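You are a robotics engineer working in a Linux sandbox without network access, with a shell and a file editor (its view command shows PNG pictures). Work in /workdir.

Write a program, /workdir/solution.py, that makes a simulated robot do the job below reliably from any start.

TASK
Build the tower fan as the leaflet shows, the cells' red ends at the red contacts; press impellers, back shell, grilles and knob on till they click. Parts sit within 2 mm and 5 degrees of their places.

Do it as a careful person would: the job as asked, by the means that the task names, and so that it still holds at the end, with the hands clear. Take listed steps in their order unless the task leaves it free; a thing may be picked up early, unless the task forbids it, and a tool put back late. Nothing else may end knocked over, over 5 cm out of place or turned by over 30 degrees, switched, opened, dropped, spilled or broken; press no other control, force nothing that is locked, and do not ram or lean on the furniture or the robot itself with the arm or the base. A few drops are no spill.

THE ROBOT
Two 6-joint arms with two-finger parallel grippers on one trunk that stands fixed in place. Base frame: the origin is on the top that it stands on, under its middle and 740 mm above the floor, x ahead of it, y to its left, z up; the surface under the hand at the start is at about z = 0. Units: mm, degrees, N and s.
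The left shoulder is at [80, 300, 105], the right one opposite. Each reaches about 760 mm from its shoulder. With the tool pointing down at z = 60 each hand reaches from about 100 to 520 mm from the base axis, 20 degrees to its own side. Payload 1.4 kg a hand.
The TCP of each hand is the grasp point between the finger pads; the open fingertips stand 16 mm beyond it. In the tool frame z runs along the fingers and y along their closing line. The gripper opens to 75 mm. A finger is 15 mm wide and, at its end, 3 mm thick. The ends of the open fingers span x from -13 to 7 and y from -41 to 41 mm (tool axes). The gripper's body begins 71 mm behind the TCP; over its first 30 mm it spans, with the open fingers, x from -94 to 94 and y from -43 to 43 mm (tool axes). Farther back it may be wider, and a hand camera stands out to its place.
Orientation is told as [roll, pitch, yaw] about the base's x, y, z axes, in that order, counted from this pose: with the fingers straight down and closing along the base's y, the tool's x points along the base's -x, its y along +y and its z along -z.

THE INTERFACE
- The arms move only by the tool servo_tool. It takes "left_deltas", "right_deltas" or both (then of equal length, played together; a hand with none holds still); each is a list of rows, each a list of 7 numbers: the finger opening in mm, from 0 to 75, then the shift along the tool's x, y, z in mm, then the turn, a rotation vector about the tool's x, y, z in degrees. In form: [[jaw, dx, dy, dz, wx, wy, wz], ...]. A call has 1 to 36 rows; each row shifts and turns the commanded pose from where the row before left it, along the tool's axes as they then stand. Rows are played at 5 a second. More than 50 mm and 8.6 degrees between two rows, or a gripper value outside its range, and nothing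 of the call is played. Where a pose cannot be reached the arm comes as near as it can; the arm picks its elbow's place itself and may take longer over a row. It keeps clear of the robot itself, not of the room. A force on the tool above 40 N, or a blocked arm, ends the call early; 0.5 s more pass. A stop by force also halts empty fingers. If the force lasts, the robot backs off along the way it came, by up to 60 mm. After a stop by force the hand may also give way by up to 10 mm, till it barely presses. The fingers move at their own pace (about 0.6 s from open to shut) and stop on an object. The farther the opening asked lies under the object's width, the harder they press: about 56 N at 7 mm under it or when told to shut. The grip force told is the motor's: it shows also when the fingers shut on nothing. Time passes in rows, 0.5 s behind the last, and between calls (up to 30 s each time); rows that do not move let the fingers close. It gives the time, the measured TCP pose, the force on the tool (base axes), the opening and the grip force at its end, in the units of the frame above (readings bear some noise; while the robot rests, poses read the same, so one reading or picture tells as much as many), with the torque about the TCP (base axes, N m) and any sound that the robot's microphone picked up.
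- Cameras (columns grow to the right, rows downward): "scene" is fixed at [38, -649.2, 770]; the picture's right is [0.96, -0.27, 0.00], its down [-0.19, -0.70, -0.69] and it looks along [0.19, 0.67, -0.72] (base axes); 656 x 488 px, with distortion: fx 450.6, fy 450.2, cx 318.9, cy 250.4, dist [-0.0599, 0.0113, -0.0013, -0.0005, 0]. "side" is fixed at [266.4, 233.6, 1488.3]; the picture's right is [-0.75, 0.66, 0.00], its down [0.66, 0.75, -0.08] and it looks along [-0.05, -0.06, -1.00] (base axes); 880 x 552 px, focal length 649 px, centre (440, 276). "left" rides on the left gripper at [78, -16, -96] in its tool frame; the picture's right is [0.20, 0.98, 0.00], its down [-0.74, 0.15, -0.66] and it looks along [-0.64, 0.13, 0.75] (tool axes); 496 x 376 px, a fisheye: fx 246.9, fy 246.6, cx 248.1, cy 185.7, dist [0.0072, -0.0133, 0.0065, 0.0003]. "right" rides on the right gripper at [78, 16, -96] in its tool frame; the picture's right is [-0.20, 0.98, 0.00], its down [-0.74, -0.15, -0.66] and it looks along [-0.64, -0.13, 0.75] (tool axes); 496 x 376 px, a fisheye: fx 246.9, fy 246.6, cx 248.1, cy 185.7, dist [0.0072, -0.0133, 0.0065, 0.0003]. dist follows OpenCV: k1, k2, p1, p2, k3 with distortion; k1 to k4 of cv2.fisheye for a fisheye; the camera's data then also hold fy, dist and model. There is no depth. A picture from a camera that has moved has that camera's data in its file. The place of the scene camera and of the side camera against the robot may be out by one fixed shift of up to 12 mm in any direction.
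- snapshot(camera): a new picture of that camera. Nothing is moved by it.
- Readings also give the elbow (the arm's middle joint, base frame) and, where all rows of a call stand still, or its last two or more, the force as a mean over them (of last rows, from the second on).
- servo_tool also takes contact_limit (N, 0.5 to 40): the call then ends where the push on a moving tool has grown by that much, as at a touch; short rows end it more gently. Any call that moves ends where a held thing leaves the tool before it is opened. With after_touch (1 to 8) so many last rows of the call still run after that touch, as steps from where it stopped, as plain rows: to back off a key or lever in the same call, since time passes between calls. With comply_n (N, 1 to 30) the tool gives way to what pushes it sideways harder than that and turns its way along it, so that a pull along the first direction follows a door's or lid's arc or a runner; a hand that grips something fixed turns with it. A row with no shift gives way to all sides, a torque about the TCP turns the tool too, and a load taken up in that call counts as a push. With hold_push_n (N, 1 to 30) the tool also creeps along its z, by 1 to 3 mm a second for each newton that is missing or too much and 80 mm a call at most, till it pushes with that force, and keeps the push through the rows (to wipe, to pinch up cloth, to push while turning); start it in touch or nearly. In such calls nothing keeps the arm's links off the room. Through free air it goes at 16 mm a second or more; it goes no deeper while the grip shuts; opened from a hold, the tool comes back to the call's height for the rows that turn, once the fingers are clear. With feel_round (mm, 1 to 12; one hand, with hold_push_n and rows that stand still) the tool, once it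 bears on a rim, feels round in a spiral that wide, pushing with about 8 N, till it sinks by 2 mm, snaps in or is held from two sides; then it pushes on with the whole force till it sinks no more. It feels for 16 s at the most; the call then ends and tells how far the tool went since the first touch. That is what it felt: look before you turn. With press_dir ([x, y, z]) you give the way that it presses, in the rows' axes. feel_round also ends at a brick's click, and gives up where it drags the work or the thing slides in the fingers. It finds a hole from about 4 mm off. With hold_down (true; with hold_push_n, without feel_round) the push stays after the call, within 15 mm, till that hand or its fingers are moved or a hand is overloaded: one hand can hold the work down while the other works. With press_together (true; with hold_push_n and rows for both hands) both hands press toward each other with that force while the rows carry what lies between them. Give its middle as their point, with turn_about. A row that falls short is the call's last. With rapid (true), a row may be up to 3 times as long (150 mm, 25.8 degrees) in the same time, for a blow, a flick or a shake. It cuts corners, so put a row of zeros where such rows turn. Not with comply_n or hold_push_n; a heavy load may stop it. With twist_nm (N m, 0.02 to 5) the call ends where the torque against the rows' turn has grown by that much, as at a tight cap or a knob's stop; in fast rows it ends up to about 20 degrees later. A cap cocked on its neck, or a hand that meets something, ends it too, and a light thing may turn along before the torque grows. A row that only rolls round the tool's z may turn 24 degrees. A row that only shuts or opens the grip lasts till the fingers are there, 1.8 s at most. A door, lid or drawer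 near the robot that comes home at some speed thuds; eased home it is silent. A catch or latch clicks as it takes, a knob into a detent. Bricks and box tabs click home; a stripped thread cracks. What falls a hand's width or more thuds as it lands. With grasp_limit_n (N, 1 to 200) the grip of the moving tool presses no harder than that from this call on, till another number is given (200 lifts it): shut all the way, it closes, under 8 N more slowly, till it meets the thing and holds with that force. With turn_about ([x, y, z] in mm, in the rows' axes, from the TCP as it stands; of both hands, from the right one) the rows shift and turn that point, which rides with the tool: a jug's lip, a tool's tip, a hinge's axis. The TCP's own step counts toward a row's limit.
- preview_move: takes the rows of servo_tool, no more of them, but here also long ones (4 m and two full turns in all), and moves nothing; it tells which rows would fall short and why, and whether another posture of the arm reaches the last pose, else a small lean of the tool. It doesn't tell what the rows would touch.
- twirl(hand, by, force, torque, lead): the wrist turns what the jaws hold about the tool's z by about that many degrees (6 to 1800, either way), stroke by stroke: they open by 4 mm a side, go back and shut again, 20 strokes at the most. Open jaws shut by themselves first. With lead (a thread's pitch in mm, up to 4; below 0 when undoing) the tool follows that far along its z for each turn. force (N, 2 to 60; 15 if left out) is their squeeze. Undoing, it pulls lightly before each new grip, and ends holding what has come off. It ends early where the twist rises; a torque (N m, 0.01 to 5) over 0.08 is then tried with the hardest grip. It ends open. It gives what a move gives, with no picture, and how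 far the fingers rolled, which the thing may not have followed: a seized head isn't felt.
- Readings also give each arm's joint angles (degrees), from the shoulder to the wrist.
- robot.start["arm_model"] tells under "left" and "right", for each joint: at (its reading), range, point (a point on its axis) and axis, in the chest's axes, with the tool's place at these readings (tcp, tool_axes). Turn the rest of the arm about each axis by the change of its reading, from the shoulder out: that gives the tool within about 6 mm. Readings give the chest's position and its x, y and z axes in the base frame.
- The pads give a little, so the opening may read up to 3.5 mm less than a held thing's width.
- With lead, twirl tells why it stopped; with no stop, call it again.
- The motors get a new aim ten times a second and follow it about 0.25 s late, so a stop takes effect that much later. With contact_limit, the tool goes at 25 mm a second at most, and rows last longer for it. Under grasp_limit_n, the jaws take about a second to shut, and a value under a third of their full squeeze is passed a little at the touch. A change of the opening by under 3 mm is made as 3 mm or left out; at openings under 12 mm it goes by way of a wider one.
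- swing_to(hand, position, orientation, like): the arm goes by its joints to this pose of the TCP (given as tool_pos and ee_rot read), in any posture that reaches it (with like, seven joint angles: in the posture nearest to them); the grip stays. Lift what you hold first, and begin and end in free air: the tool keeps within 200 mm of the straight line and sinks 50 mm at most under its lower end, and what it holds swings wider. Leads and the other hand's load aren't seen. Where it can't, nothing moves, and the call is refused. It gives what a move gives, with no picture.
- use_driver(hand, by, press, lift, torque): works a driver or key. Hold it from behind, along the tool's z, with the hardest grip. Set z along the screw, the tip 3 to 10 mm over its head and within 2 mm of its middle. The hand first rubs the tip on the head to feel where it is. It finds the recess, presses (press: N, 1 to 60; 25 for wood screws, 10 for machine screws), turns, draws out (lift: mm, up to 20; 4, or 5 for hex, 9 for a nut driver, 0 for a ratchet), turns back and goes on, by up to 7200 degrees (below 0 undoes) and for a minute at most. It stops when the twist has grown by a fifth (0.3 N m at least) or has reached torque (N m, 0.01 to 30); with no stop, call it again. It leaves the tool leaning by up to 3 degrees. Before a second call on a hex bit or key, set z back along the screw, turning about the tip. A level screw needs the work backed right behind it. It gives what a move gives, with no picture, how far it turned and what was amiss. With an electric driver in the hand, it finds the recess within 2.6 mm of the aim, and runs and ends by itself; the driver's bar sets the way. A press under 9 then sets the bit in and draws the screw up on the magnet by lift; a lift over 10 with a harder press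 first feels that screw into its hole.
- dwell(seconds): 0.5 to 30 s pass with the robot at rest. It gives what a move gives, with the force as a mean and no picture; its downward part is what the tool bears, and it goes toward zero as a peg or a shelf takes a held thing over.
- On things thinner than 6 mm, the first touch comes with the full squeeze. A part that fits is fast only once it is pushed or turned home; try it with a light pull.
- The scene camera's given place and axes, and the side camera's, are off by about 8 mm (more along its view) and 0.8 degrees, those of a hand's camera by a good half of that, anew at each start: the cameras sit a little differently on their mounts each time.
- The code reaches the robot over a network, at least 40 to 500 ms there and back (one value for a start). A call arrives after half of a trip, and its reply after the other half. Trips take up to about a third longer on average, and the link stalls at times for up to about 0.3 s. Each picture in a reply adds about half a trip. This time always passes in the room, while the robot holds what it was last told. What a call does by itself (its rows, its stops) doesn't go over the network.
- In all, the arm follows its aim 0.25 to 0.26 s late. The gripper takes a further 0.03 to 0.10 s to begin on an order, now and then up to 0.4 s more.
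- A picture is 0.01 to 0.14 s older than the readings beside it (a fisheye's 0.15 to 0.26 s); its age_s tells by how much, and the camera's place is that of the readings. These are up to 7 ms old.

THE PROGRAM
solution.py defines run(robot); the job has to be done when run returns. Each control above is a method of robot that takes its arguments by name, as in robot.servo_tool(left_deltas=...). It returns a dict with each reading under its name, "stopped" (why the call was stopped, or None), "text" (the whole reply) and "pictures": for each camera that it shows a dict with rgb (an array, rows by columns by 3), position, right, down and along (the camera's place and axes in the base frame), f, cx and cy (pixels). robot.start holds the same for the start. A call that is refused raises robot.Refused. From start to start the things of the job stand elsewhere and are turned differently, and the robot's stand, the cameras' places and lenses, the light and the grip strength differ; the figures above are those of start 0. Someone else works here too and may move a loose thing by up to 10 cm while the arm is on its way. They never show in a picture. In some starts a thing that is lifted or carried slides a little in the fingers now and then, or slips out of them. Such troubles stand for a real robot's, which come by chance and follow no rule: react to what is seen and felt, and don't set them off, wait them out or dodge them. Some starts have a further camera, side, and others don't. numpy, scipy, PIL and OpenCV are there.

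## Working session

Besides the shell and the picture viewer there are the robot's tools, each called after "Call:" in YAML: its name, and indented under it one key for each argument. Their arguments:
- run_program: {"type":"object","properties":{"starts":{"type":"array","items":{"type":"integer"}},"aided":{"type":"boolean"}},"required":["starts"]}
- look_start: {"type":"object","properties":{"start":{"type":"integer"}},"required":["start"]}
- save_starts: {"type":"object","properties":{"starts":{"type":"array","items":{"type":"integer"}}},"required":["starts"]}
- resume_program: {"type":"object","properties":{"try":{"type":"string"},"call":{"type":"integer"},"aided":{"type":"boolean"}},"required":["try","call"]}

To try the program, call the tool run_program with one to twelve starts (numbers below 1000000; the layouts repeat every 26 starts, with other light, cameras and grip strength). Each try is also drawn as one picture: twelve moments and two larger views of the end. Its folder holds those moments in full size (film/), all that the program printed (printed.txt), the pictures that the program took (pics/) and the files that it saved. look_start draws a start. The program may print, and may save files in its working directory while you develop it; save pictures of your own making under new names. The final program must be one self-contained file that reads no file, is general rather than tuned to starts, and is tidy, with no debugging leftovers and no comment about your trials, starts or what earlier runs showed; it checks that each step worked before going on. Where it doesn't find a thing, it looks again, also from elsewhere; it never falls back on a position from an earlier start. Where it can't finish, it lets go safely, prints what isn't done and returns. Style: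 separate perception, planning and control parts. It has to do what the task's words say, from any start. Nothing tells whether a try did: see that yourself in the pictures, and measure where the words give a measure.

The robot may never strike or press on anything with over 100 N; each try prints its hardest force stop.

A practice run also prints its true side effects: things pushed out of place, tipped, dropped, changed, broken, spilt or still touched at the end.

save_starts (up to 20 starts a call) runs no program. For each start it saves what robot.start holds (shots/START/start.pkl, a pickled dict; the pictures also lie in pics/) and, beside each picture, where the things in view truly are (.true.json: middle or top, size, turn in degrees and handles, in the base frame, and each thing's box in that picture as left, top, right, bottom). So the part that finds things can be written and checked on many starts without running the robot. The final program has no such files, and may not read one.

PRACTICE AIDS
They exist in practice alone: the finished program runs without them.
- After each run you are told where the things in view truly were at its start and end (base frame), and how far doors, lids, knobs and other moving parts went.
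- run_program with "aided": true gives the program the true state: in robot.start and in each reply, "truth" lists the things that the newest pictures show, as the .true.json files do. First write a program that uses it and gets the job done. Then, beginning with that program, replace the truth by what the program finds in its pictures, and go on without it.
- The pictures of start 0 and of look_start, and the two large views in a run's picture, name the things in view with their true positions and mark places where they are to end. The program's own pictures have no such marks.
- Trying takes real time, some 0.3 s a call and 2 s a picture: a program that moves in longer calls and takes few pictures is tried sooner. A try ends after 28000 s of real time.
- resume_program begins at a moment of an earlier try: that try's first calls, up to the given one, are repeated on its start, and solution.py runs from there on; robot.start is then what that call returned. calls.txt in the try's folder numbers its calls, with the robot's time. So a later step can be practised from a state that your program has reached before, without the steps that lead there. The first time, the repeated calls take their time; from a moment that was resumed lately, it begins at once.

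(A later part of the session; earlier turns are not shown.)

```bash
cd /workdir && cat src/e_fit.py src/f_rig.py src/g_find.py
```

```text
# ============================================================ perception: fitting

class Fit:
    """A thing's pose in the camera's frame, and how well the picture bears it out."""

    def __init__(self, seen_at, information, matched, shown, total):
        self.seen_at, self.information, self.matched = seen_at, information, matched
        self.support = matched / max(shown, 1)
        self.shown = shown / max(total, 1)


def outline_for(outline_of, seen_at, coarseness=1.0):
    eye = inv(seen_at)[:3, 3]
    return outline_of(eye, coarseness * max(1.0, norm(eye) / 120))


def fit_outline(picture, outline_of, expected, spread, reaches, hidden=None, start=None, coarseness=1.0):
    """Fits a thing that is expected at a pose in the camera's frame, give or take a twist of the size spread.

    Blur moves all edges a little toward their darker sides; that shift is fitted along with the pose.
    """
    hidden = picture.hidden if hidden is None else hidden
    seen_at = expected if start is None else start
    prior = np.diag(1 / np.square([*spread, 0.15]))
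    for count, reach in enumerate(reaches):
        if count % 3 == 0:
            outline = outline_for(outline_of, seen_at, coarseness)
        offset, strength, slope = match_outline(picture, outline, seen_at, reach, hidden)
        slope = np.hstack([slope, np.ones((len(slope), 1))])
        pull, step = prior @ np.append(twist_of(inv(seen_at) @ expected), 0), np.zeros(7)
        for _ in range(2):
            weight = 0.25 * edge_weights(offset - slope @ step, strength, reach)
            information = slope.T @ (slope * weight[:, None])
            step = np.linalg.solve(information + prior, slope.T @ (weight * offset) + pull)
        seen_at = moved(seen_at, step[:6])
    matched = np.sum((abs(offset - slope @ step) < 0.85) & (strength > 2.5))
    shared = information[6, :6]
    information = information[:6, :6] - np.outer(shared, shared) / (information[6, 6] + prior[6, 6])
    return Fit(seen_at, information, matched, len(offset), len(outline))


def closing_in(reach):
    """Search widths in pixels, from reach down to the finest."""
    return [max(2, round(reach * 0.72 ** step)) for step in range(3 + round(math.log(reach / 2) / 0.33))]


def seek(picture, outline_of, seen_at, reach, hidden):
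    """Shifts a pose across the view, by up to reach pixels, till its outline lies on edges. Gives a score, too."""
    outline = placed(seen_at, outline_for(outline_of, seen_at, 2.0))
    pixels = picture.project(outline[:, :3])
    along = picture.project(outline[:, :3] + 0.01 * outline[:, 3:6]) - pixels
    across = 2 * along[:, ::-1] * (1, -1) / (norm(along)[:, None] + 1e-9)
    steps = 2.0 * np.arange(-math.ceil(reach / 2), math.ceil(reach / 2) + 1)
    shifts = np.stack(np.meshgrid(steps, steps), -1).reshape(-1, 1, 2)
    change = (picture.sample(pixels + shifts + across) - picture.sample(pixels + shifts - across)) * outline[:, 6:]
    scores = (np.clip(change.sum(2) / 20, -0.5, 1) * (picture.lookup(hidden, pixels + shifts) == 0)).mean(1)
    middle = outline[:, :3].mean(0)
    there = picture.rays(picture.project(middle) + shifts[scores.argmax(), 0]) * norm(middle)
    return scores.max(), pose(there - middle) @ seen_at


# A finger's corners, with y counted outward from its pad: the tip, then up its outer edge, and up its back edge.
FINGER_FRONT = np.array([[4.8, 0, 16.2], [6.4, 1.8, 13.6], [7.0, 6.4, -13.5], [7.4, 23.2, -54.6], [4.5, 23.4, -61.8]])
FINGER_BACK = np.array([[-56.0, 1.7, -43.4], [-8.2, -0.4, 14.1], [4.8, 0, 16.2]])


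def finger(corners, jaw, side):
    return (corners + (0, jaw / 2, 0)) * (1, side, 1)


def finger_outline(jaw):
    edges = [FINGER_FRONT, FINGER_BACK] if jaw > 60 else [FINGER_FRONT]
    return np.vstack([polyline(finger(corners, jaw, side), 2, np.multiply(RED, side))
                      for side in (-1, 1) for corners in edges])


def hide_hand(picture, mount):
    """Marks what the hand itself covers in the picture."""
    tool = inv(mount)
    for side in (-1, 1):
        tip = np.vstack([FINGER_FRONT[:3], FINGER_BACK[1:], (-31, 0, -16)])
        root = np.vstack([FINGER_FRONT[2:], (-31, 0, -16), (-80, 0, -68), (-60, 20, -68), (8, 23, -68), (8, 0, -68)])
        for corners in (tip, root):
            picture.cover(picture.hidden, apply(tool, finger(corners, picture.jaw, side)), 2)
    plate = [(x, y, z) for x, z in ((7, -69), (7, -95), (-40, -69)) for y in np.linspace(-52, 52, 5)]
    picture.cover(picture.hidden, apply(tool, plate), 3)


def fit_mount(pictures, nominal):
    """Where the camera sits on the tool, from the fingers' outlines. Gives the pose and its information matrix."""
    prior = np.diag(1 / np.square([4, 4, 7, 0.5, 0.5, 0.5]))
    best = (-1, nominal, prior)
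    for depth in (0, -8, 8):
        mount = moved(nominal, (0, 0, depth, 0, 0, 0))
        for reach in [20] + closing_in(20):
            information, pull, matched = prior.copy(), prior @ twist_of(inv(mount) @ nominal), 0
            for picture in pictures:
                offset, strength, slope = match_outline(picture, finger_outline(picture.jaw), inv(mount), reach,
                                                        picture.hidden)
                weight = edge_weights(offset, strength, reach) * 0.1 / len(pictures)
                slope = -slope @ adjoint(mount)
                information += slope.T @ (slope * weight[:, None])
                pull += slope.T @ (weight * offset)
                matched += np.sum((abs(offset) < 0.7) & (strength > 2.5))
            mount = moved(mount, np.linalg.solve(information, pull))
        best = max(best, (matched, mount, information), key=lambda found: found[0])
    return best[1:]


# ======================================================= perception: self-calibration

class Rig:
    """Turns an arm's readings into true poses of its tool and camera.

    Its unknowns are, six each: the joints' offsets, their play, and small errors in the poses of the arm's base,
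    of the fingers on the wrist, and of the camera on the tool.
    """
    EXPECTED = np.array([0, 0.7, 0, 0, 0, 0] + [0.15, 0.05, 0.02, 0.06, 0.12, 0.09] + [0, 0, -2, 0, -0.9, 0]
                        + [1, 0.4, -2.9, 0, 0, 0] + [0] * 6)
    SPREAD = np.array([1, 1, 1, 3, 3, 3] + [0.03] * 6 + [15, 15, 6, 0.3, 0.3, 0.2] + [1, 1, 1.5, 0.3, 0.3, 0.1] + [4] * 6)

    def __init__(self, side, home):
        """The readings of the TCP's place are nearly true at the joint angles home."""
        self.side = side
        self.values = self.EXPECTED.copy()
        self.seen_mount = flat(78, -16 * side, -96, 90 - 11.6 * side) @ pose(turn=(-41, 0, 0))
        self.adjust(0)
        at_home = adjoint(inv(forward(side, home)))[:3] @ self.camera_slope(home, np.zeros(6))
        at_home[:, 24:] = 0
        self.prior = np.diag(1 / self.SPREAD ** 2) + at_home.T @ at_home / 1.5 ** 2

    def learn_mount(self, pictures):
        self.seen_mount, self.prior[24:, 24:] = fit_mount(pictures, self.seen_mount)
        self.adjust(0)

    def adjust(self, change):
        self.values = self.values + change
        self.offset, self.play = self.values[:6], self.values[6:12]
        foot = pose(ARM_BASE * (1, self.side, 1))
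        self.base = moved(foot, self.values[12:18]) @ inv(foot)
        self.fingers = moved(np.eye(4), self.values[18:24])
        self.mount = moved(self.seen_mount, self.values[24:])

    def angles(self, q, way):
        """The links' angles, for readings q and the way (-1 to 1) that each joint last turned."""
        return q + self.offset - self.play * way

    def tool(self, angles):
        return self.base @ forward(self.side, angles) @ self.fingers

    def solve(self, tool):
        return inverse(self.side, inv(self.base) @ tool @ inv(self.fingers))

    def camera(self, q, way):
        return self.tool(self.angles(q, way)) @ self.mount

    def camera_slope(self, q, way):
        """The camera's twist, in the base frame, for a unit of each unknown."""
        angles = self.angles(q, way)
        joints, tool = jacobian(self.side, angles, np.zeros(3)), self.tool(angles)
        return np.hstack([joints, -joints * way, adjoint(pose(ARM_BASE * (1, self.side, 1))), adjoint(tool),
                          adjoint(tool @ self.mount)])


def calibrate(rigs, places, sightings, rounds):
    """Adjusts the rigs, and the level poses of the things in places, to the sightings (view, thing, fit)."""
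    size = len(Rig.SPREAD)
    first = {rig: size * n for n, rig in enumerate(rigs)}
    first.update({thing: size * len(rigs) + 3 * n for n, thing in enumerate(places)})
    total = size * len(rigs) + 3 * len(places)
    floor = np.diag(np.square([0.25] * 3 + [0.12] * 3))
    for count in range(rounds):
        information, pull = np.eye(total) * 1e-3, np.zeros(total)
        for rig in rigs:
            own = slice(first[rig], first[rig] + size)
            information[own, own] = rig.prior
            pull[own] = rig.prior @ (Rig.EXPECTED - rig.values)
        slopes = {view: (view.camera, view.rig.camera_slope(view.q, view.way)) for view in {s[0] for s in sightings}}
        for view, thing, fit in sightings:
            camera, slope = slopes[view]
            seen = camera @ fit.seen_at
            miss = twist_of(inv(seen) @ places[thing])
            slope = np.hstack([adjoint(inv(seen)) @ slope, -np.eye(6)[:, [0, 1, 5]]])
            weight = np.linalg.solve(np.eye(6) + fit.information @ floor, fit.information)
            weight /= 1 + miss @ weight @ miss / (12 * 8.0 ** max(0, rounds - count - 2))
            own = np.r_[first[view.rig]:first[view.rig] + size, first[thing]:first[thing] + 3]
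            information[np.ix_(own, own)] += slope.T @ weight @ slope
            pull[own] += slope.T @ weight @ miss
        change = np.linalg.solve(information, pull)
        for rig in rigs:
            rig.adjust(change[first[rig]:first[rig] + size])
        for thing in places:
            x, y, yaw = change[first[thing]:first[thing] + 3]
            places[thing] = places[thing] @ flat(x, y, 0, yaw)


class View:
    """A picture, with the readings of the arm that took it."""

    def __init__(self, picture, rig, q, way):
        self.picture, self.rig, self.q, self.way = picture, rig, q, way

    @property
    def camera(self):
        return self.rig.camera(self.q, self.way)

    def on_level(self, pixels, z):
        """The points at the height z that show at these pixels."""
        camera = self.camera
        rays = self.picture.rays(pixels) @ camera[:3, :3].T
        return camera[:3, 3] + rays * ((z - camera[2, 3]) / np.minimum(rays[..., 2:], -0.05))


# ===================================================== perception: finding the parts

CRADLE_HEIGHT = 8.0                                     # a cell may lie in a cradle


@functools.lru_cache(64)
def colour_masks(picture):
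    """Which pixels have the table's colour, and which that of some part."""
    light = np.log(picture.rgb + 8)
    tone = np.stack([light[..., 1], light[..., 1] - light[..., 0], light[..., 2] - light[..., 1]], -1)
    brown = (picture.hidden == 0) & (abs(tone[..., 1] + 0.15) < 0.15) & (abs(tone[..., 2] + 0.2) < 0.14)
    table = np.median(tone[brown][::7], 0) if brown.sum() > 3000 else np.array([4.65, -0.13, -0.15])
    bright, green, blue = (tone - table).transpose(2, 0, 1)
    return {'table': (abs(bright) < 0.45) & (abs(green) < 0.1) & (abs(blue) < 0.11),
            'pale': (bright > 0.22) & (blue > 0.02) & (blue < 0.4) & (green > 0) & (green < 0.35),
            'yellow': (blue < -0.4) & (green < 0.12) & (green > -0.35),
            'lime': (blue < -0.17) & (green > 0.14) & (bright > 0.15),
            'leaf': (green > 0.35) & (blue < 0.05) & (bright < 0.4),
            'blue': green + blue > 0.7}


def from_above(view, colour, places):
    """Which of the places show the colour, and which are in plain sight."""
    points = apply(inv(view.camera), places)
    pixels = view.picture.project(points)
    plain = (view.picture.lookup(view.picture.hidden, pixels) == 0) & (points[..., 2] > 0)
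    return view.picture.lookup(colour_masks(view.picture)[colour], pixels) & plain, plain


def grid(centre, half, cell, z):
    steps = cell * np.arange(-round(half / cell), round(half / cell) + 1)
    return np.stack(np.broadcast_arrays(centre[0] + steps[:, None], centre[1] + steps, z), -1)


def spread_over(values, kernel):
    return cv2.filter2D(values.astype(np.float32), -1, kernel.astype(np.float32), borderType=cv2.BORDER_CONSTANT)


def blue_bars(view):
    """Rough poses of the blue bars of a shell's size in a view, the likeliest first."""
    places, patch = grid(view.camera[:2, 3], 450, 6, 30), grid((0, 0), SHELL_END + 30, 6, 0)
    blue, plain = from_above(view, 'blue', places)
    if blue.sum() < 70:
        return []
    yaws, scores = np.arange(0, 180, 6), []
    for yaw in yaws:
        along, across, _ = abs(patch @ rot((0, 0, yaw))).transpose(2, 0, 1)
        inside, around = (along < SHELL_END) & (across < SHELL_HALF), (along < SHELL_END + 25) & (across < 50)
        scores.append(spread_over(blue, 2.7 * inside - around) - spread_over(plain, 0.7 * inside))
    best, which = np.max(scores, 0), np.argmax(scores, 0)
    bars = []
    while len(bars) < 2 and best.max() > 60:
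        at = np.unravel_index(best.argmax(), best.shape)
        bars.append(flat(*places[at][:2], 0, yaws[which[at]]))
        local = apply(inv(bars[-1]), places)
        best[(abs(local[..., 0]) < 2 * SHELL_END) & (abs(local[..., 1]) < 55)] = 0
    return bars


def fit_bar(view, outline_of, guesses, spread=(25, 15, 12, 3, 3, 5)):
    """The best fit of a shell's outline, starting from each of some rough poses."""
    world = inv(view.camera)
    rough = [fit_outline(view.picture, outline_of, world @ guess, spread, (14, 11, 8, 6, 4, 3), coarseness=3)
             for guess in guesses]
    best = max(rough, key=lambda fit: fit.matched * fit.support)
    return fit_outline(view.picture, outline_of, best.seen_at, spread, (6, 4, 3, 2))


def find_shell(views, outline_of, z, taken=None):
    """A shell's rough pose, from views that may be out by some degrees, or None. It isn't near the pose taken."""
    found = []
    for view in sorted(views, key=lambda view: -colour_masks(view.picture)['blue'].sum()):
        for bar in blue_bars(view):
            if taken is not None and abs((inv(taken) @ bar)[1, 3]) < 45:
                continue
            fit = fit_bar(view, outline_of, [bar @ flat(x, 0, z, yaw) for yaw in (0, 180) for x in (0, -30, 30)])
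            if fit.support > 0.8 and fit.shown > 0.3:
                found.append((fit.shown * fit.support ** 8, levelled(view.camera @ fit.seen_at, z)))
                if fit.support > 0.92 and fit.shown > 0.5:
                    return found[-1][1]
    return max(found, key=lambda item: item[0])[1] if found else None


def sight_front_shell(view, shell, widely):
    """A fit of the empty front shell near its known pose, or None."""
    shifts = itertools.product((0, -25, 25), (0, -20, 20)) if widely else [(0, 0)]
    fit = fit_bar(view, front_outline, [shell @ flat(x, y) for x, y in shifts])
    near = norm((view.camera @ fit.seen_at - shell)[:3, 3]) < (45 if widely else 15)
    return fit if near and fit.support > 0.72 and fit.shown > 0.2 else None


def levelled(frame, z):
    return flat(frame[0, 3], frame[1, 3], z, yaw_of(frame))


def sight(view, kind, guess, doubt, yaws=(0,), hidden=None):
    """The best fit of a part that lies level, within doubt mm of the guess and turned by one of the yaws."""
    picture, world = view.picture, inv(view.camera)
    hidden = picture.hidden if hidden is None else hidden
    if kind is BACK:
        return fit_bar(view, kind.outline, [guess], (doubt, doubt, 3, 1, 1, 3))
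    reach = doubt * picture.focal[0] / norm((world @ guess)[:3, 3])
    starts = sorted((seek(picture, kind.outline, world @ guess @ flat(0, 0, 0, yaw), reach, hidden) for yaw in yaws),
                    key=lambda start: -start[0])
    fits = [fit_outline(picture, kind.outline, world @ levelled(view.camera @ start, guess[2, 3]),
                        (doubt, doubt, 1 + doubt / 6, 0.4, 0.4, 8), (5, 4, 3, 2, 2), hidden, start)
            for _, start in starts[:2]]
    return max(fits, key=lambda fit: fit.support)


def blobs(view, colour, inner, outer, z, least):
    """Places where a ring or spot of the colour, with these radii and at that height, stands out."""
    places = grid(view.camera[:2, 3], 340, 3.5, z)
    (coloured, plain), (table, _) = from_above(view, colour, places), from_above(view, 'table', places)
    radius = norm(grid((0, 0), outer + 30, 3.5, 0))
    within, around, beyond = (radius >= inner) & (radius <= outer), abs(radius - outer - 14) < 4, radius > outer + 16

    def share(mask, kernel):
        return spread_over(mask, kernel) / (spread_over(plain, kernel) + 0.05 * kernel.sum())

    likely = (spread_over(plain, within) > 0.6 * within.sum()) & (share(table, beyond) > 0.15)
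    score = cv2.GaussianBlur((share(coloured, within) - 1.2 * share(coloured, around)) * likely, (0, 0), 0.7)
    return places[(score > least) & (score >= cv2.dilate(score, (radius < outer + 6).astype(np.uint8))), :2]


# Kinds that look alike from afar, and the inner radius, outer radius, height and least contrast of their spot.
SPOTS = [((MOTOR, DUCT, GRILLE), 14, 25, 22, 0.17), ((KNOB,), 0, 11, 12, 0.5), ((IMPELLER,), 0, 16, 7, 0.35),
         ((CELL,), 0, 16, 12, 0.25), ((BOARD,), 0, 20, 1, 0.2)]


def detect(view, kinds):
    """The small parts of these kinds that a view shows plainly, as (kind, pose, merit)."""
    found = []
    for alike, *spot in SPOTS:
        if not set(alike) & set(kinds):
            continue
        for x, y in blobs(view, alike[0].colour, *spot):
            tries = [(kind, sight(view, kind, flat(x, y, CRADLE_HEIGHT / 2 * (kind is CELL)), 12,
                                  np.arange(0, kind.period or 1, 10))) for kind in alike]
            kind, fit = max(tries, key=lambda tried: tried[1].support)
            seen = view.camera @ fit.seen_at
            if kind in kinds and fit.support > 0.7 and fit.shown > 0.6 and abs(seen[2, 3]) < 12 and tilt_of(seen) < 3:
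                found.append((kind, seen, fit.support ** 3 * fit.shown * 200 / norm(fit.seen_at[:3, 3])))
    return found
```

```bash
cd /workdir && cat src/h_world.py src/k_plan.py src/l_grasp.py
```

```text
# ===================================================== perception: the model of the room

MAP_CELL = 8.0
MAP = np.stack(np.broadcast_arrays(np.arange(-300, 900, MAP_CELL)[:, None], np.arange(-960, 960, MAP_CELL), 0.0), -1)
FIXTURES = [(0, 0, 52, 75), (0, 0, 30, 900)]            # the mast's foot and pole, as upright cylinders
FIXTURES += [(ARM_BASE[0], side * ARM_BASE[1], 48, 150) for side in SIDES.values()]


@dataclass(eq=False)
class Part:
    """A part, with its pose on the table or, once it is built in, in the front shell's frame."""
    kind: Kind
    pose: np.ndarray
    merit: float = 1.0
    barred: list = field(default_factory=list)          # grasps that did not work where it lies


def bodies_at(cylinders, frame):
    """Upright cylinders (x, y, radius, top) moved to a level frame."""
    return [(*apply(frame, (x, y, 0))[:2], radius, top + frame[2, 3]) for x, y, radius, top in cylinders]


def overlap(first, second):
    a, b = (np.array(bodies_at(part.kind.bodies, part.pose)) for part in (first, second))
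    return (a[:, None, 2] + b[:, 2] - norm(a[:, None, :2] - b[:, :2])).max()


def map_index(points):
    at = np.clip(np.rint((np.asarray(points)[..., :2] - MAP[0, 0, :2]) / MAP_CELL), 0, np.array(MAP.shape[:2]) - 1)
    return at[..., 0].astype(int), at[..., 1].astype(int)


def distance_from(mask):
    return MAP_CELL * cv2.distanceTransform((~mask).astype(np.uint8), cv2.DIST_L2, 5)


class World:
    """What is known of the table and the things on it."""

    def __init__(self):
        self.shell = None
        self.loose, self.built = [], []
        self.views = []
        self.table = np.zeros(MAP.shape[:2], bool)
        self.headroom = np.full(MAP.shape[:2], 999.0)

    def draw_map(self):
        """Maps the bare table, and the distance to the tall pale things: the leaflet and the walls."""
        table, pale = np.zeros((2, *MAP.shape[:2]))
        for view in self.views:
            weight = np.minimum(1, 300 / norm(MAP - view.camera[:3, 3])) ** 3
            table += weight * from_above(view, 'table', MAP)[0]
            pale += weight * from_above(view, 'pale', MAP)[0]
        self.table = table > 0.5 * pale + 0.05
        square = np.ones((11, 11), np.uint8)
        tall = cv2.morphologyEx(((pale > 0.03) & ~self.table).astype(np.uint8), cv2.MORPH_CLOSE, square[:5, :5])
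        self.headroom = distance_from(cv2.morphologyEx(tall, cv2.MORPH_OPEN, square) > 0)

    def note(self, kind, seen, merit):
        """Takes in that a part was seen at a pose, and gives the part."""
        for part in self.loose:
            if part.kind is kind and norm((part.pose - seen)[:2, 3]) < 17:
                if merit > part.merit / 2:
                    part.pose = levelled(seen, lying_height(kind, seen))
                part.merit += merit
                return part
        self.loose.append(Part(kind, levelled(seen, lying_height(kind, seen)), merit))
        return self.loose[-1]

    def weed_out(self):
        """Forgets parts that lie where another one, a shell or a tall thing is."""
        kept = [Part(BACK, self.shell)]
        for part in sorted(self.loose, key=lambda part: -part.merit * (0.3 if part.kind is KNOB else 1)):
            if self.headroom[map_index(part.pose[:3, 3])] > 0 and all(overlap(part, other) < 12 for other in kept):
                kept.append(part)
        self.loose = kept[1:]

    def of_kind(self, kind):
        return [part for part in self.loose if part.kind is kind]

    def missing(self):
        return [kind for kind, count in KIT.items() if sum(p.kind is kind for p in self.loose + self.built) < count]

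    def obstacles(self, without=None):
        """All low things and the robot's fixed parts, as upright cylinders."""
        rows = FIXTURES + bodies_at(in_line(SHELL_END + 3, 32, 0), self.shell)
        for part in self.built:
            rows += bodies_at(part.kind.bodies, self.shell @ part.pose)
        for part in self.loose:
            rows += bodies_at(part.kind.bodies, part.pose) if part is not without else []
        return np.array(rows)


def lying_height(kind, seen):
    return CRADLE_HEIGHT if kind is CELL and seen[2, 3] > CRADLE_HEIGHT / 2 else 0.0


def sight_part(view, part, doubt):
    """A fit of a loose part near its known pose, or None if it isn't plainly seen there."""
    middle = apply(inv(view.camera), part.pose[:3, 3])
    if part.kind is not BACK and view.picture.lookup(view.picture.hidden, view.picture.project(middle)):
        return None
    fit = sight(view, part.kind, part.pose, doubt, (0, -17, 17) if part.kind is IMPELLER else (0,))
    return fit if fit.support > 0.72 and fit.shown > (0.25 if part.kind is BACK else 0.6) else None


def calibrate_on_parts(world, rigs, sightings):
    """Refines the rigs, the shell's pose and the parts' poses together; sightings are those of the shell."""
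    marks = [part for part in world.loose if part.kind is not CELL]
    sightings = sightings + [(view, part, fit) for view in world.views for part in marks
                             if norm(part.pose[:3, 3] - view.camera[:3, 3]) < 340
                             for fit in [sight_part(view, part, 8)] if fit]
    places = {'shell': world.shell, **{part: part.pose for part in marks}}
    calibrate(rigs, places, sightings, 5)
    world.shell = places['shell']
    for part in marks:
        part.pose = places[part]


def assembly_outline(built):
    """The outline function of the front shell with the parts that are built into it."""
    def free_of(kind):
        return [x for x in WELLS if not any(p.kind is kind and abs(p.pose[0, 3] - x) < 20 for p in built)]

    def own(part, outline_of, eye, spacing):
        return placed(part.pose, outline_of(apply(inv(part.pose), eye), spacing))

    def outline(eye, spacing):
        back = [part for part in built if part.kind is BACK]
        if back:
            shown = [part for part in built if part.kind is GRILLE]
            rows = [own(back[0], functools.partial(back_outline, collars=free_of(GRILLE)), eye, spacing)]
        else:
            shown = [part for part in built if part.kind in (DUCT, BOARD)
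                     or part.kind is MOTOR and any(abs(part.pose[0, 3] - x) < 20 for x in free_of(DUCT))]
            rows = [front_outline(eye, spacing, free_of(MOTOR))]
        rows = np.vstack(rows + [own(part, part.kind.outline, eye, spacing) for part in shown])
        rows = rows[rows[:, 2] > -4]
        for part in built:
            if not back or part.kind is GRILLE:
                for x, y, radius, top in part.kind.bodies:
                    rows = in_sight(rows, eye, [(-1, radius - 0.3, 0.5, top - 0.8)], part.pose @ flat(x, y))
        return rows

    return outline


def hiding(picture, kind, seen_at):
    """What the hand and a held part cover in a picture."""
    hidden = picture.hidden.copy()
    rims = [ring(radius, z, 4, ANY, x, y)[:, :3] for x, y, radius, top in kind.bodies for z in (0, top)]
    for piece in np.array_split(np.arange(len(rims)), 1 + 4 * (kind is BACK)):
        picture.cover(hidden, apply(seen_at, np.vstack(rims[max(0, piece[0] - 2):piece[-1] + 1])), 3)
    return hidden


# ============================================================== planning: motions

def between(start, end, step=5.0):
    count = max(1, math.ceil(abs(end - start).max() / step))
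    return [start + (end - start) * part / count for part in range(1, count + 1)]


def raised(tool, height):
    return pose((0, 0, height)) @ tool


def foot_of(rig):
    return ARM_BASE[:2] * (1, rig.side)


def leaning(rig, tool, lean):
    """The pose with the fingers leaning away from the arm's base."""
    away = tool[:2, 3] - foot_of(rig)
    out = tool.copy()
    out[:3, :3] = rot(np.array([away[1], -away[0], 0]) / norm(away) * lean) @ tool[:3, :3]
    return out


def reach(rig, tool, margin=3.0):
    """Link angles for a pose of the tool, or None if they come too near the joints' ends."""
    angles = rig.solve(tool)
    return angles if angles is not None and joint_margin(angles - rig.offset) >= margin else None


def stance(rig, tool, margin=3.0):
    """Link angles that bring the TCP to its place, with the tool leaning outward no more than it must."""
    for lean in range(0, 66, 2):
        angles = reach(rig, leaning(rig, tool, lean), margin)
        if angles is not None:
            return angles
    return None


def straight(rig, start, end, step):
    """Link angles along a straight way between two poses of the tool."""
    twist = twist_of(inv(start) @ end)
    count = max(1, math.ceil(norm(twist[:3]) / step))
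    path = [stance(rig, moved(start, twist * part / count), 1.5) for part in range(1, count + 1)]
    if any(angles is None for angles in path):
        raise Trouble('a straight move is out of reach')
    return path


def lifted(rig, angles, height):
    """The angles with the shoulder turned back till the TCP is at least so high."""
    angles = angles.copy()
    for _ in range(3):
        tool = rig.tool(angles)
        if tool[2, 3] > height - 1:
            break
        angles[1] -= (height - tool[2, 3]) / max(norm(tool[:2, 3] - foot_of(rig)) - SHOULDER, 150) / RAD
    return angles


def finger_points(jaw):
    """Points on the fingers' surfaces, in the tool's frame."""
    front = np.array([[5, 2, 17], [7, 4.3, 0], [7, 6.5, -14], [7, 15, -35], [7, 23, -55]])
    back = np.array([[-8, 1, 16], [-20, 1, 0], [-32, 1, -14], [-49, 2, -35], [-66, 2, -55]])
    corners = np.vstack([front, back, (front + back) / 2, front * (1, 0, 1)])
    return np.vstack([finger(corners, jaw, side) for side in (-1, 1)])


@functools.lru_cache(64)
def hand_points(side, jaw):
    """Points on the whole hand: fingers, plate, camera and wrist."""
    plate = [(x, y, -71) for x in (-94, -45, 8) for y in (-50, 0, 50)]
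    camera = [(78 + x, y - 16 * side, -78) for x, y in ((22, -20), (22, 20), (-20, -22), (-20, 22))]
    wrist = [(x - 44, y, -190) for x, y in ((-45, 0), (45, 0), (0, -45), (0, 45))]
    return np.vstack([finger_points(jaw), plate, camera, wrist])


def load_points(kind, held):
    """Points round the underside of a held part, in the tool's frame."""
    return apply(held, np.vstack([ring(radius, 0, 1.05 * radius, ANY, x, y)[:, :3] for x, y, radius, _ in kind.bodies]))


LEAFLET_SLOPE = 0.45                                    # the leaflet leans away from the robot by more than this


def clearance(world, obstacles, points):
    """How far the nearest of the points stays from anything; below 0 if it is inside."""
    points = points.reshape(-1, 3)
    aside = norm(points[:, None, :2] - obstacles[:, :2]) - obstacles[:, 2]
    to_tall = world.headroom[map_index(points - np.outer(points[:, 2], (LEAFLET_SLOPE, 0, 0)))]
    return min(np.maximum(aside, points[:, 2:] - obstacles[:, 3]).min(), to_tall.min() - 8)


FOLDED = np.array([-12.0, 112, 80])                     # shoulder, elbow and wrist with the hand drawn in


def route(world, rig, start, goal, points):
    """A path of link angles from start to goal that keeps the points, in the tool's frame, clear of things."""
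    obstacles = world.obstacles()

    def room(path):
        return min(clearance(world, obstacles, apply(rig.tool(angles), points)) for angles in path)

    def drawn_in(angles, share):
        return np.concatenate([angles[:1], angles[1:4] + share * (FOLDED - angles[1:4]), angles[4:]])

    enough, best = min(16, room([start]) - 1, room([goal]) - 1), (-np.inf, None)
    for share, height in itertools.product((0, 0.4, 0.8), (0, 95, 125, 160)):
        corners = [lifted(rig, drawn_in(angles, share), height) for angles in (start, goal)]
        path = [lifted(rig, angles, height) for angles in between(*corners, 6)]
        if share or height:
            path = between(start, corners[0]) + path + between(corners[1], goal, 4)
        best = max(best, (room(path), path), key=lambda found: found[0])
        if best[0] >= enough:
            break
    return best[1]


# ======================================================= planning: grasps and seats

@dataclass(frozen=True)
class Handling:
    """How a kind of part is held and built in."""
    height: float                                       # of the fingertips over the part's underside
    width: float                                        # that the gripper reads when it holds the part
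    across: tuple                                       # the hand's yaws against the part; none if any will do
    seat: float                                         # height of its underside in the front shell's frame
    entry: float                                        # how far over its seat it first meets something
    clicks: bool


HANDLING = {
    MOTOR: Handling(20, 48.7, (), -15.1, 15.1, False),
    IMPELLER: Handling(5, 33.5, (), 16.4, 7, True),
    DUCT: Handling(10.5, 47.5, (), 11.3, 17, False),
    CELL: Handling(5.8, 16.4, (0, 180), -3.9, 12.5, False),
    BOARD: Handling(7.5, 12.8, (0, 90, 180, 270), -2.3, 12, False),
    BACK: Handling(17, 59.6, (0, 180), 0.8, 48, True),
    GRILLE: Handling(4.3, 56.6, (), 40, 4, True),
    KNOB: Handling(5, 20.5, (), 40, 9, True),
}
SEATS = {MOTOR: [(x, 0) for x in WELLS], IMPELLER: [(x, 0) for x in WELLS], DUCT: [(x, 0) for x in WELLS],
         CELL: [(-73.5, -15.5), (-73.5, 15.5)], BOARD: [(BOARD_X, 0)], BACK: [(0, 0)],
         GRILLE: [(x, 0) for x in WELLS], KNOB: [(BOARD_X, 0)]}
FINGERTIP = np.array([-1.5, 0, 15.2])
HOVER = 55.0                                            # the hand looks at a part from this far over its grasp
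APPROACH = 20.0                                         # and comes straight down to it from this far


@dataclass(frozen=True)
class Grasp:
    """A way for an arm to hold a part."""
    rig: Rig
    yaw: float                                          # of the hand against the part
    lean: float                                         # of the fingers, about their closing line
    roll: float                                         # of the hand round a cell's axis
    ease: float = 0.0

    def tool(self, kind, frame):
        """The tool's pose on a part that lies at a level frame."""
        height = HANDLING[kind].height + 4 * math.sin(self.lean * RAD)
        rolled = CELL_AXIS @ flat(0, 0, 0, self.roll) @ inv(CELL_AXIS)
        return frame @ rolled @ flat(0, 0, height, self.yaw) @ DOWN @ pose(turn=(0, -self.lean, 0)) @ pose(-FINGERTIP)

    def opening(self, kind):
        return min(75.0, HANDLING[kind].width + 23 - 0.45 * abs(self.roll))


@dataclass(frozen=True)
class Plan:
    """To take a part and bring it to a frame: its seat or, on the way there, a place on the table."""
    ease: float
    part: Part
    take: Grasp
    put: Grasp
    frame: np.ndarray
    seated: bool


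def rated(world, grasp, tool, rise, points, obstacles):
    """The grasp with its ease, for a tool that comes straight down by rise to a pose; None if it can't."""
    tools, margin = [raised(tool, rise), tool], 12
    for angles in (reach(grasp.rig, tool) for tool in tools):
        if angles is None:
            return None
        margin = min(margin, joint_margin(angles - grasp.rig.offset))
    room = clearance(world, obstacles, np.vstack([apply(tool, points) for tool in tools]))
    ease = min(room, 15) + 0.5 * margin - 0.3 * grasp.lean - 0.4 * abs(grasp.roll) - 0.02 * abs(angles[5])
    return replace(grasp, ease=ease) if room > -2 else None


def all_grasps(rigs, kind, rolls=(0,)):
    yaws = HANDLING[kind].across or range(0, 360, 15)
    return [Grasp(*way) for way in itertools.product(rigs, yaws, (0, 8, 16, 24, 32), rolls)]


def table_grasps(world, rigs, part, frame):
    """The ways to take a part from a frame on the table, or to put it there."""
    kind, obstacles = part.kind, world.obstacles(part)
    rolls = (0, -10, 10, -20, 20) if kind is CELL and frame[2, 3] == 0 else (0,)
    barred = part.barred if frame is part.pose else []
    grasps = [rated(world, grasp, grasp.tool(kind, frame), APPROACH, hand_points(grasp.rig.side, grasp.opening(kind)),
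                    obstacles) for grasp in all_grasps(rigs, kind, rolls)
              if not any(other.rig is grasp.rig and abs(wrap(other.yaw - grasp.yaw)) < 25 for other in barred)]
    return list(filter(None, grasps))


def seat_grasps(world, rigs, kind, seat):
    """The ways to hold a part while it is built in. The fingers have most room at the shell's sides."""
    obstacles, found = world.obstacles(), []
    for grasp in all_grasps(rigs, kind):
        off_line, points = abs(wrap(grasp.yaw, 180)), hand_points(grasp.rig.side, HANDLING[kind].width)
        if off_line <= (30 if kind is GRILLE else 90) and grasp.lean <= 16:
            grasp = rated(world, grasp, grasp.tool(kind, world.shell @ seat), HANDLING[kind].entry + 6,
                          points[points[:, 2] < -50], obstacles)
            found += [replace(grasp, ease=grasp.ease - 0.06 * off_line)] if grasp else []
    return found


def best_of(plans):
    return max(filter(None, plans), key=lambda plan: plan.ease, default=None)


def pair_up(part, takes, puts, frame, seated):
    """The best plan from a way to take a part and a way to put it that hold it alike, or None."""
    period = part.kind.period if HANDLING[part.kind].across else 15
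    return best_of(Plan(take.ease + put.ease, part, take, put, frame, seated) for take in takes for put in puts
                   if take.rig is put.rig and take.lean == put.lean and wrap(take.yaw - put.yaw, period) == 0)


def free_places(world, part):
    """Level frames on the bare table where a part would have room."""
    obstacles, bare = world.obstacles(part), distance_from(~world.table)
    frames = []
    for yaw in range(0, round(part.kind.period), 15) if HANDLING[part.kind].across else [0]:
        spots = MAP[::2, ::2][(bare[::2, ::2] > 24) & (abs(MAP[::2, ::2] - (280, 0, 0)) < (200, 480, 1)).all(2)]
        bodies = np.array(bodies_at(part.kind.bodies, flat(0, 0, 0, yaw)))
        middles = spots[:, None, :2] + bodies[:, :2]
        gaps = (norm(middles[:, :, None] - obstacles[:, :2]) - obstacles[:, 2]).min(2) - bodies[:, 2]
        edges = bare[map_index(middles)] - bodies[:, 2]
        rooms = np.minimum(gaps.min(1), edges.min(1) + 12)
        frames += [(min(room, 35), flat(*spot, yaw)) for spot, room in zip(spots, rooms) if room > 16]
    return frames


def plan_detour(world, rigs, part, takes, seat, puts):
    """A plan to put a part down at a place from where an arm can build it in, or None."""
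    def promise(place):
        room, frame = place
        first, second = (min(norm(frame[:2, 3] - foot_of(rig)) for rig in arms) for arms in (takers, builders))
        return room - 0.25 * max(0, first - 400) - 0.25 * max(0, second - 350) - 0.2 * max(0, 200 - min(first, second))

    takers, builders = ({grasp.rig for grasp in grasps} for grasps in (takes, puts))
    tried, plans = [], []
    for _, frame in sorted(free_places(world, part), key=promise, reverse=True):
        if any(norm(frame[:2, 3] - other[:2, 3]) + abs(wrap(yaw_of(frame) - yaw_of(other))) < 40 for other in tried):
            continue
        tried.append(frame)
        there = table_grasps(world, rigs, part, frame)
        first, second = pair_up(part, takes, there, frame, False), pair_up(part, there, puts, seat, True)
        if first and second:
            plans.append(replace(first, ease=first.ease + second.ease))
        if len(plans) >= 5 or len(tried) >= 150:
            break
    return best_of(plans)


def plan_next(world, rigs, kind, seats):
    """A plan that brings a loose part of a kind nearer to one of the seats, or None.

    The parts are shared out among the seats so that as few as can be need a detour.
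    """
    parts = world.of_kind(kind)
    takes = [table_grasps(world, rigs, part, part.pose) for part in parts]
    puts = [seat_grasps(world, rigs, kind, seat) for seat in seats]
    direct = {(p, s): pair_up(parts[p], takes[p], puts[s], seats[s], True)
              for p in range(len(parts)) for s in range(len(seats))}
    shares = [[direct[p, s] for s, p in enumerate(order) if p < len(parts) and direct[p, s]]
              for order in itertools.permutations(range(max(len(parts), len(seats))), len(seats))]
    share = max(shares, key=lambda plans: sum(20 + plan.ease for plan in plans))
    if share:
        return share[0]
    return best_of(plan_detour(world, rigs, part, ways, seats[0], puts[0])
                   for part, ways in zip(parts, takes) if ways and puts[0])
```

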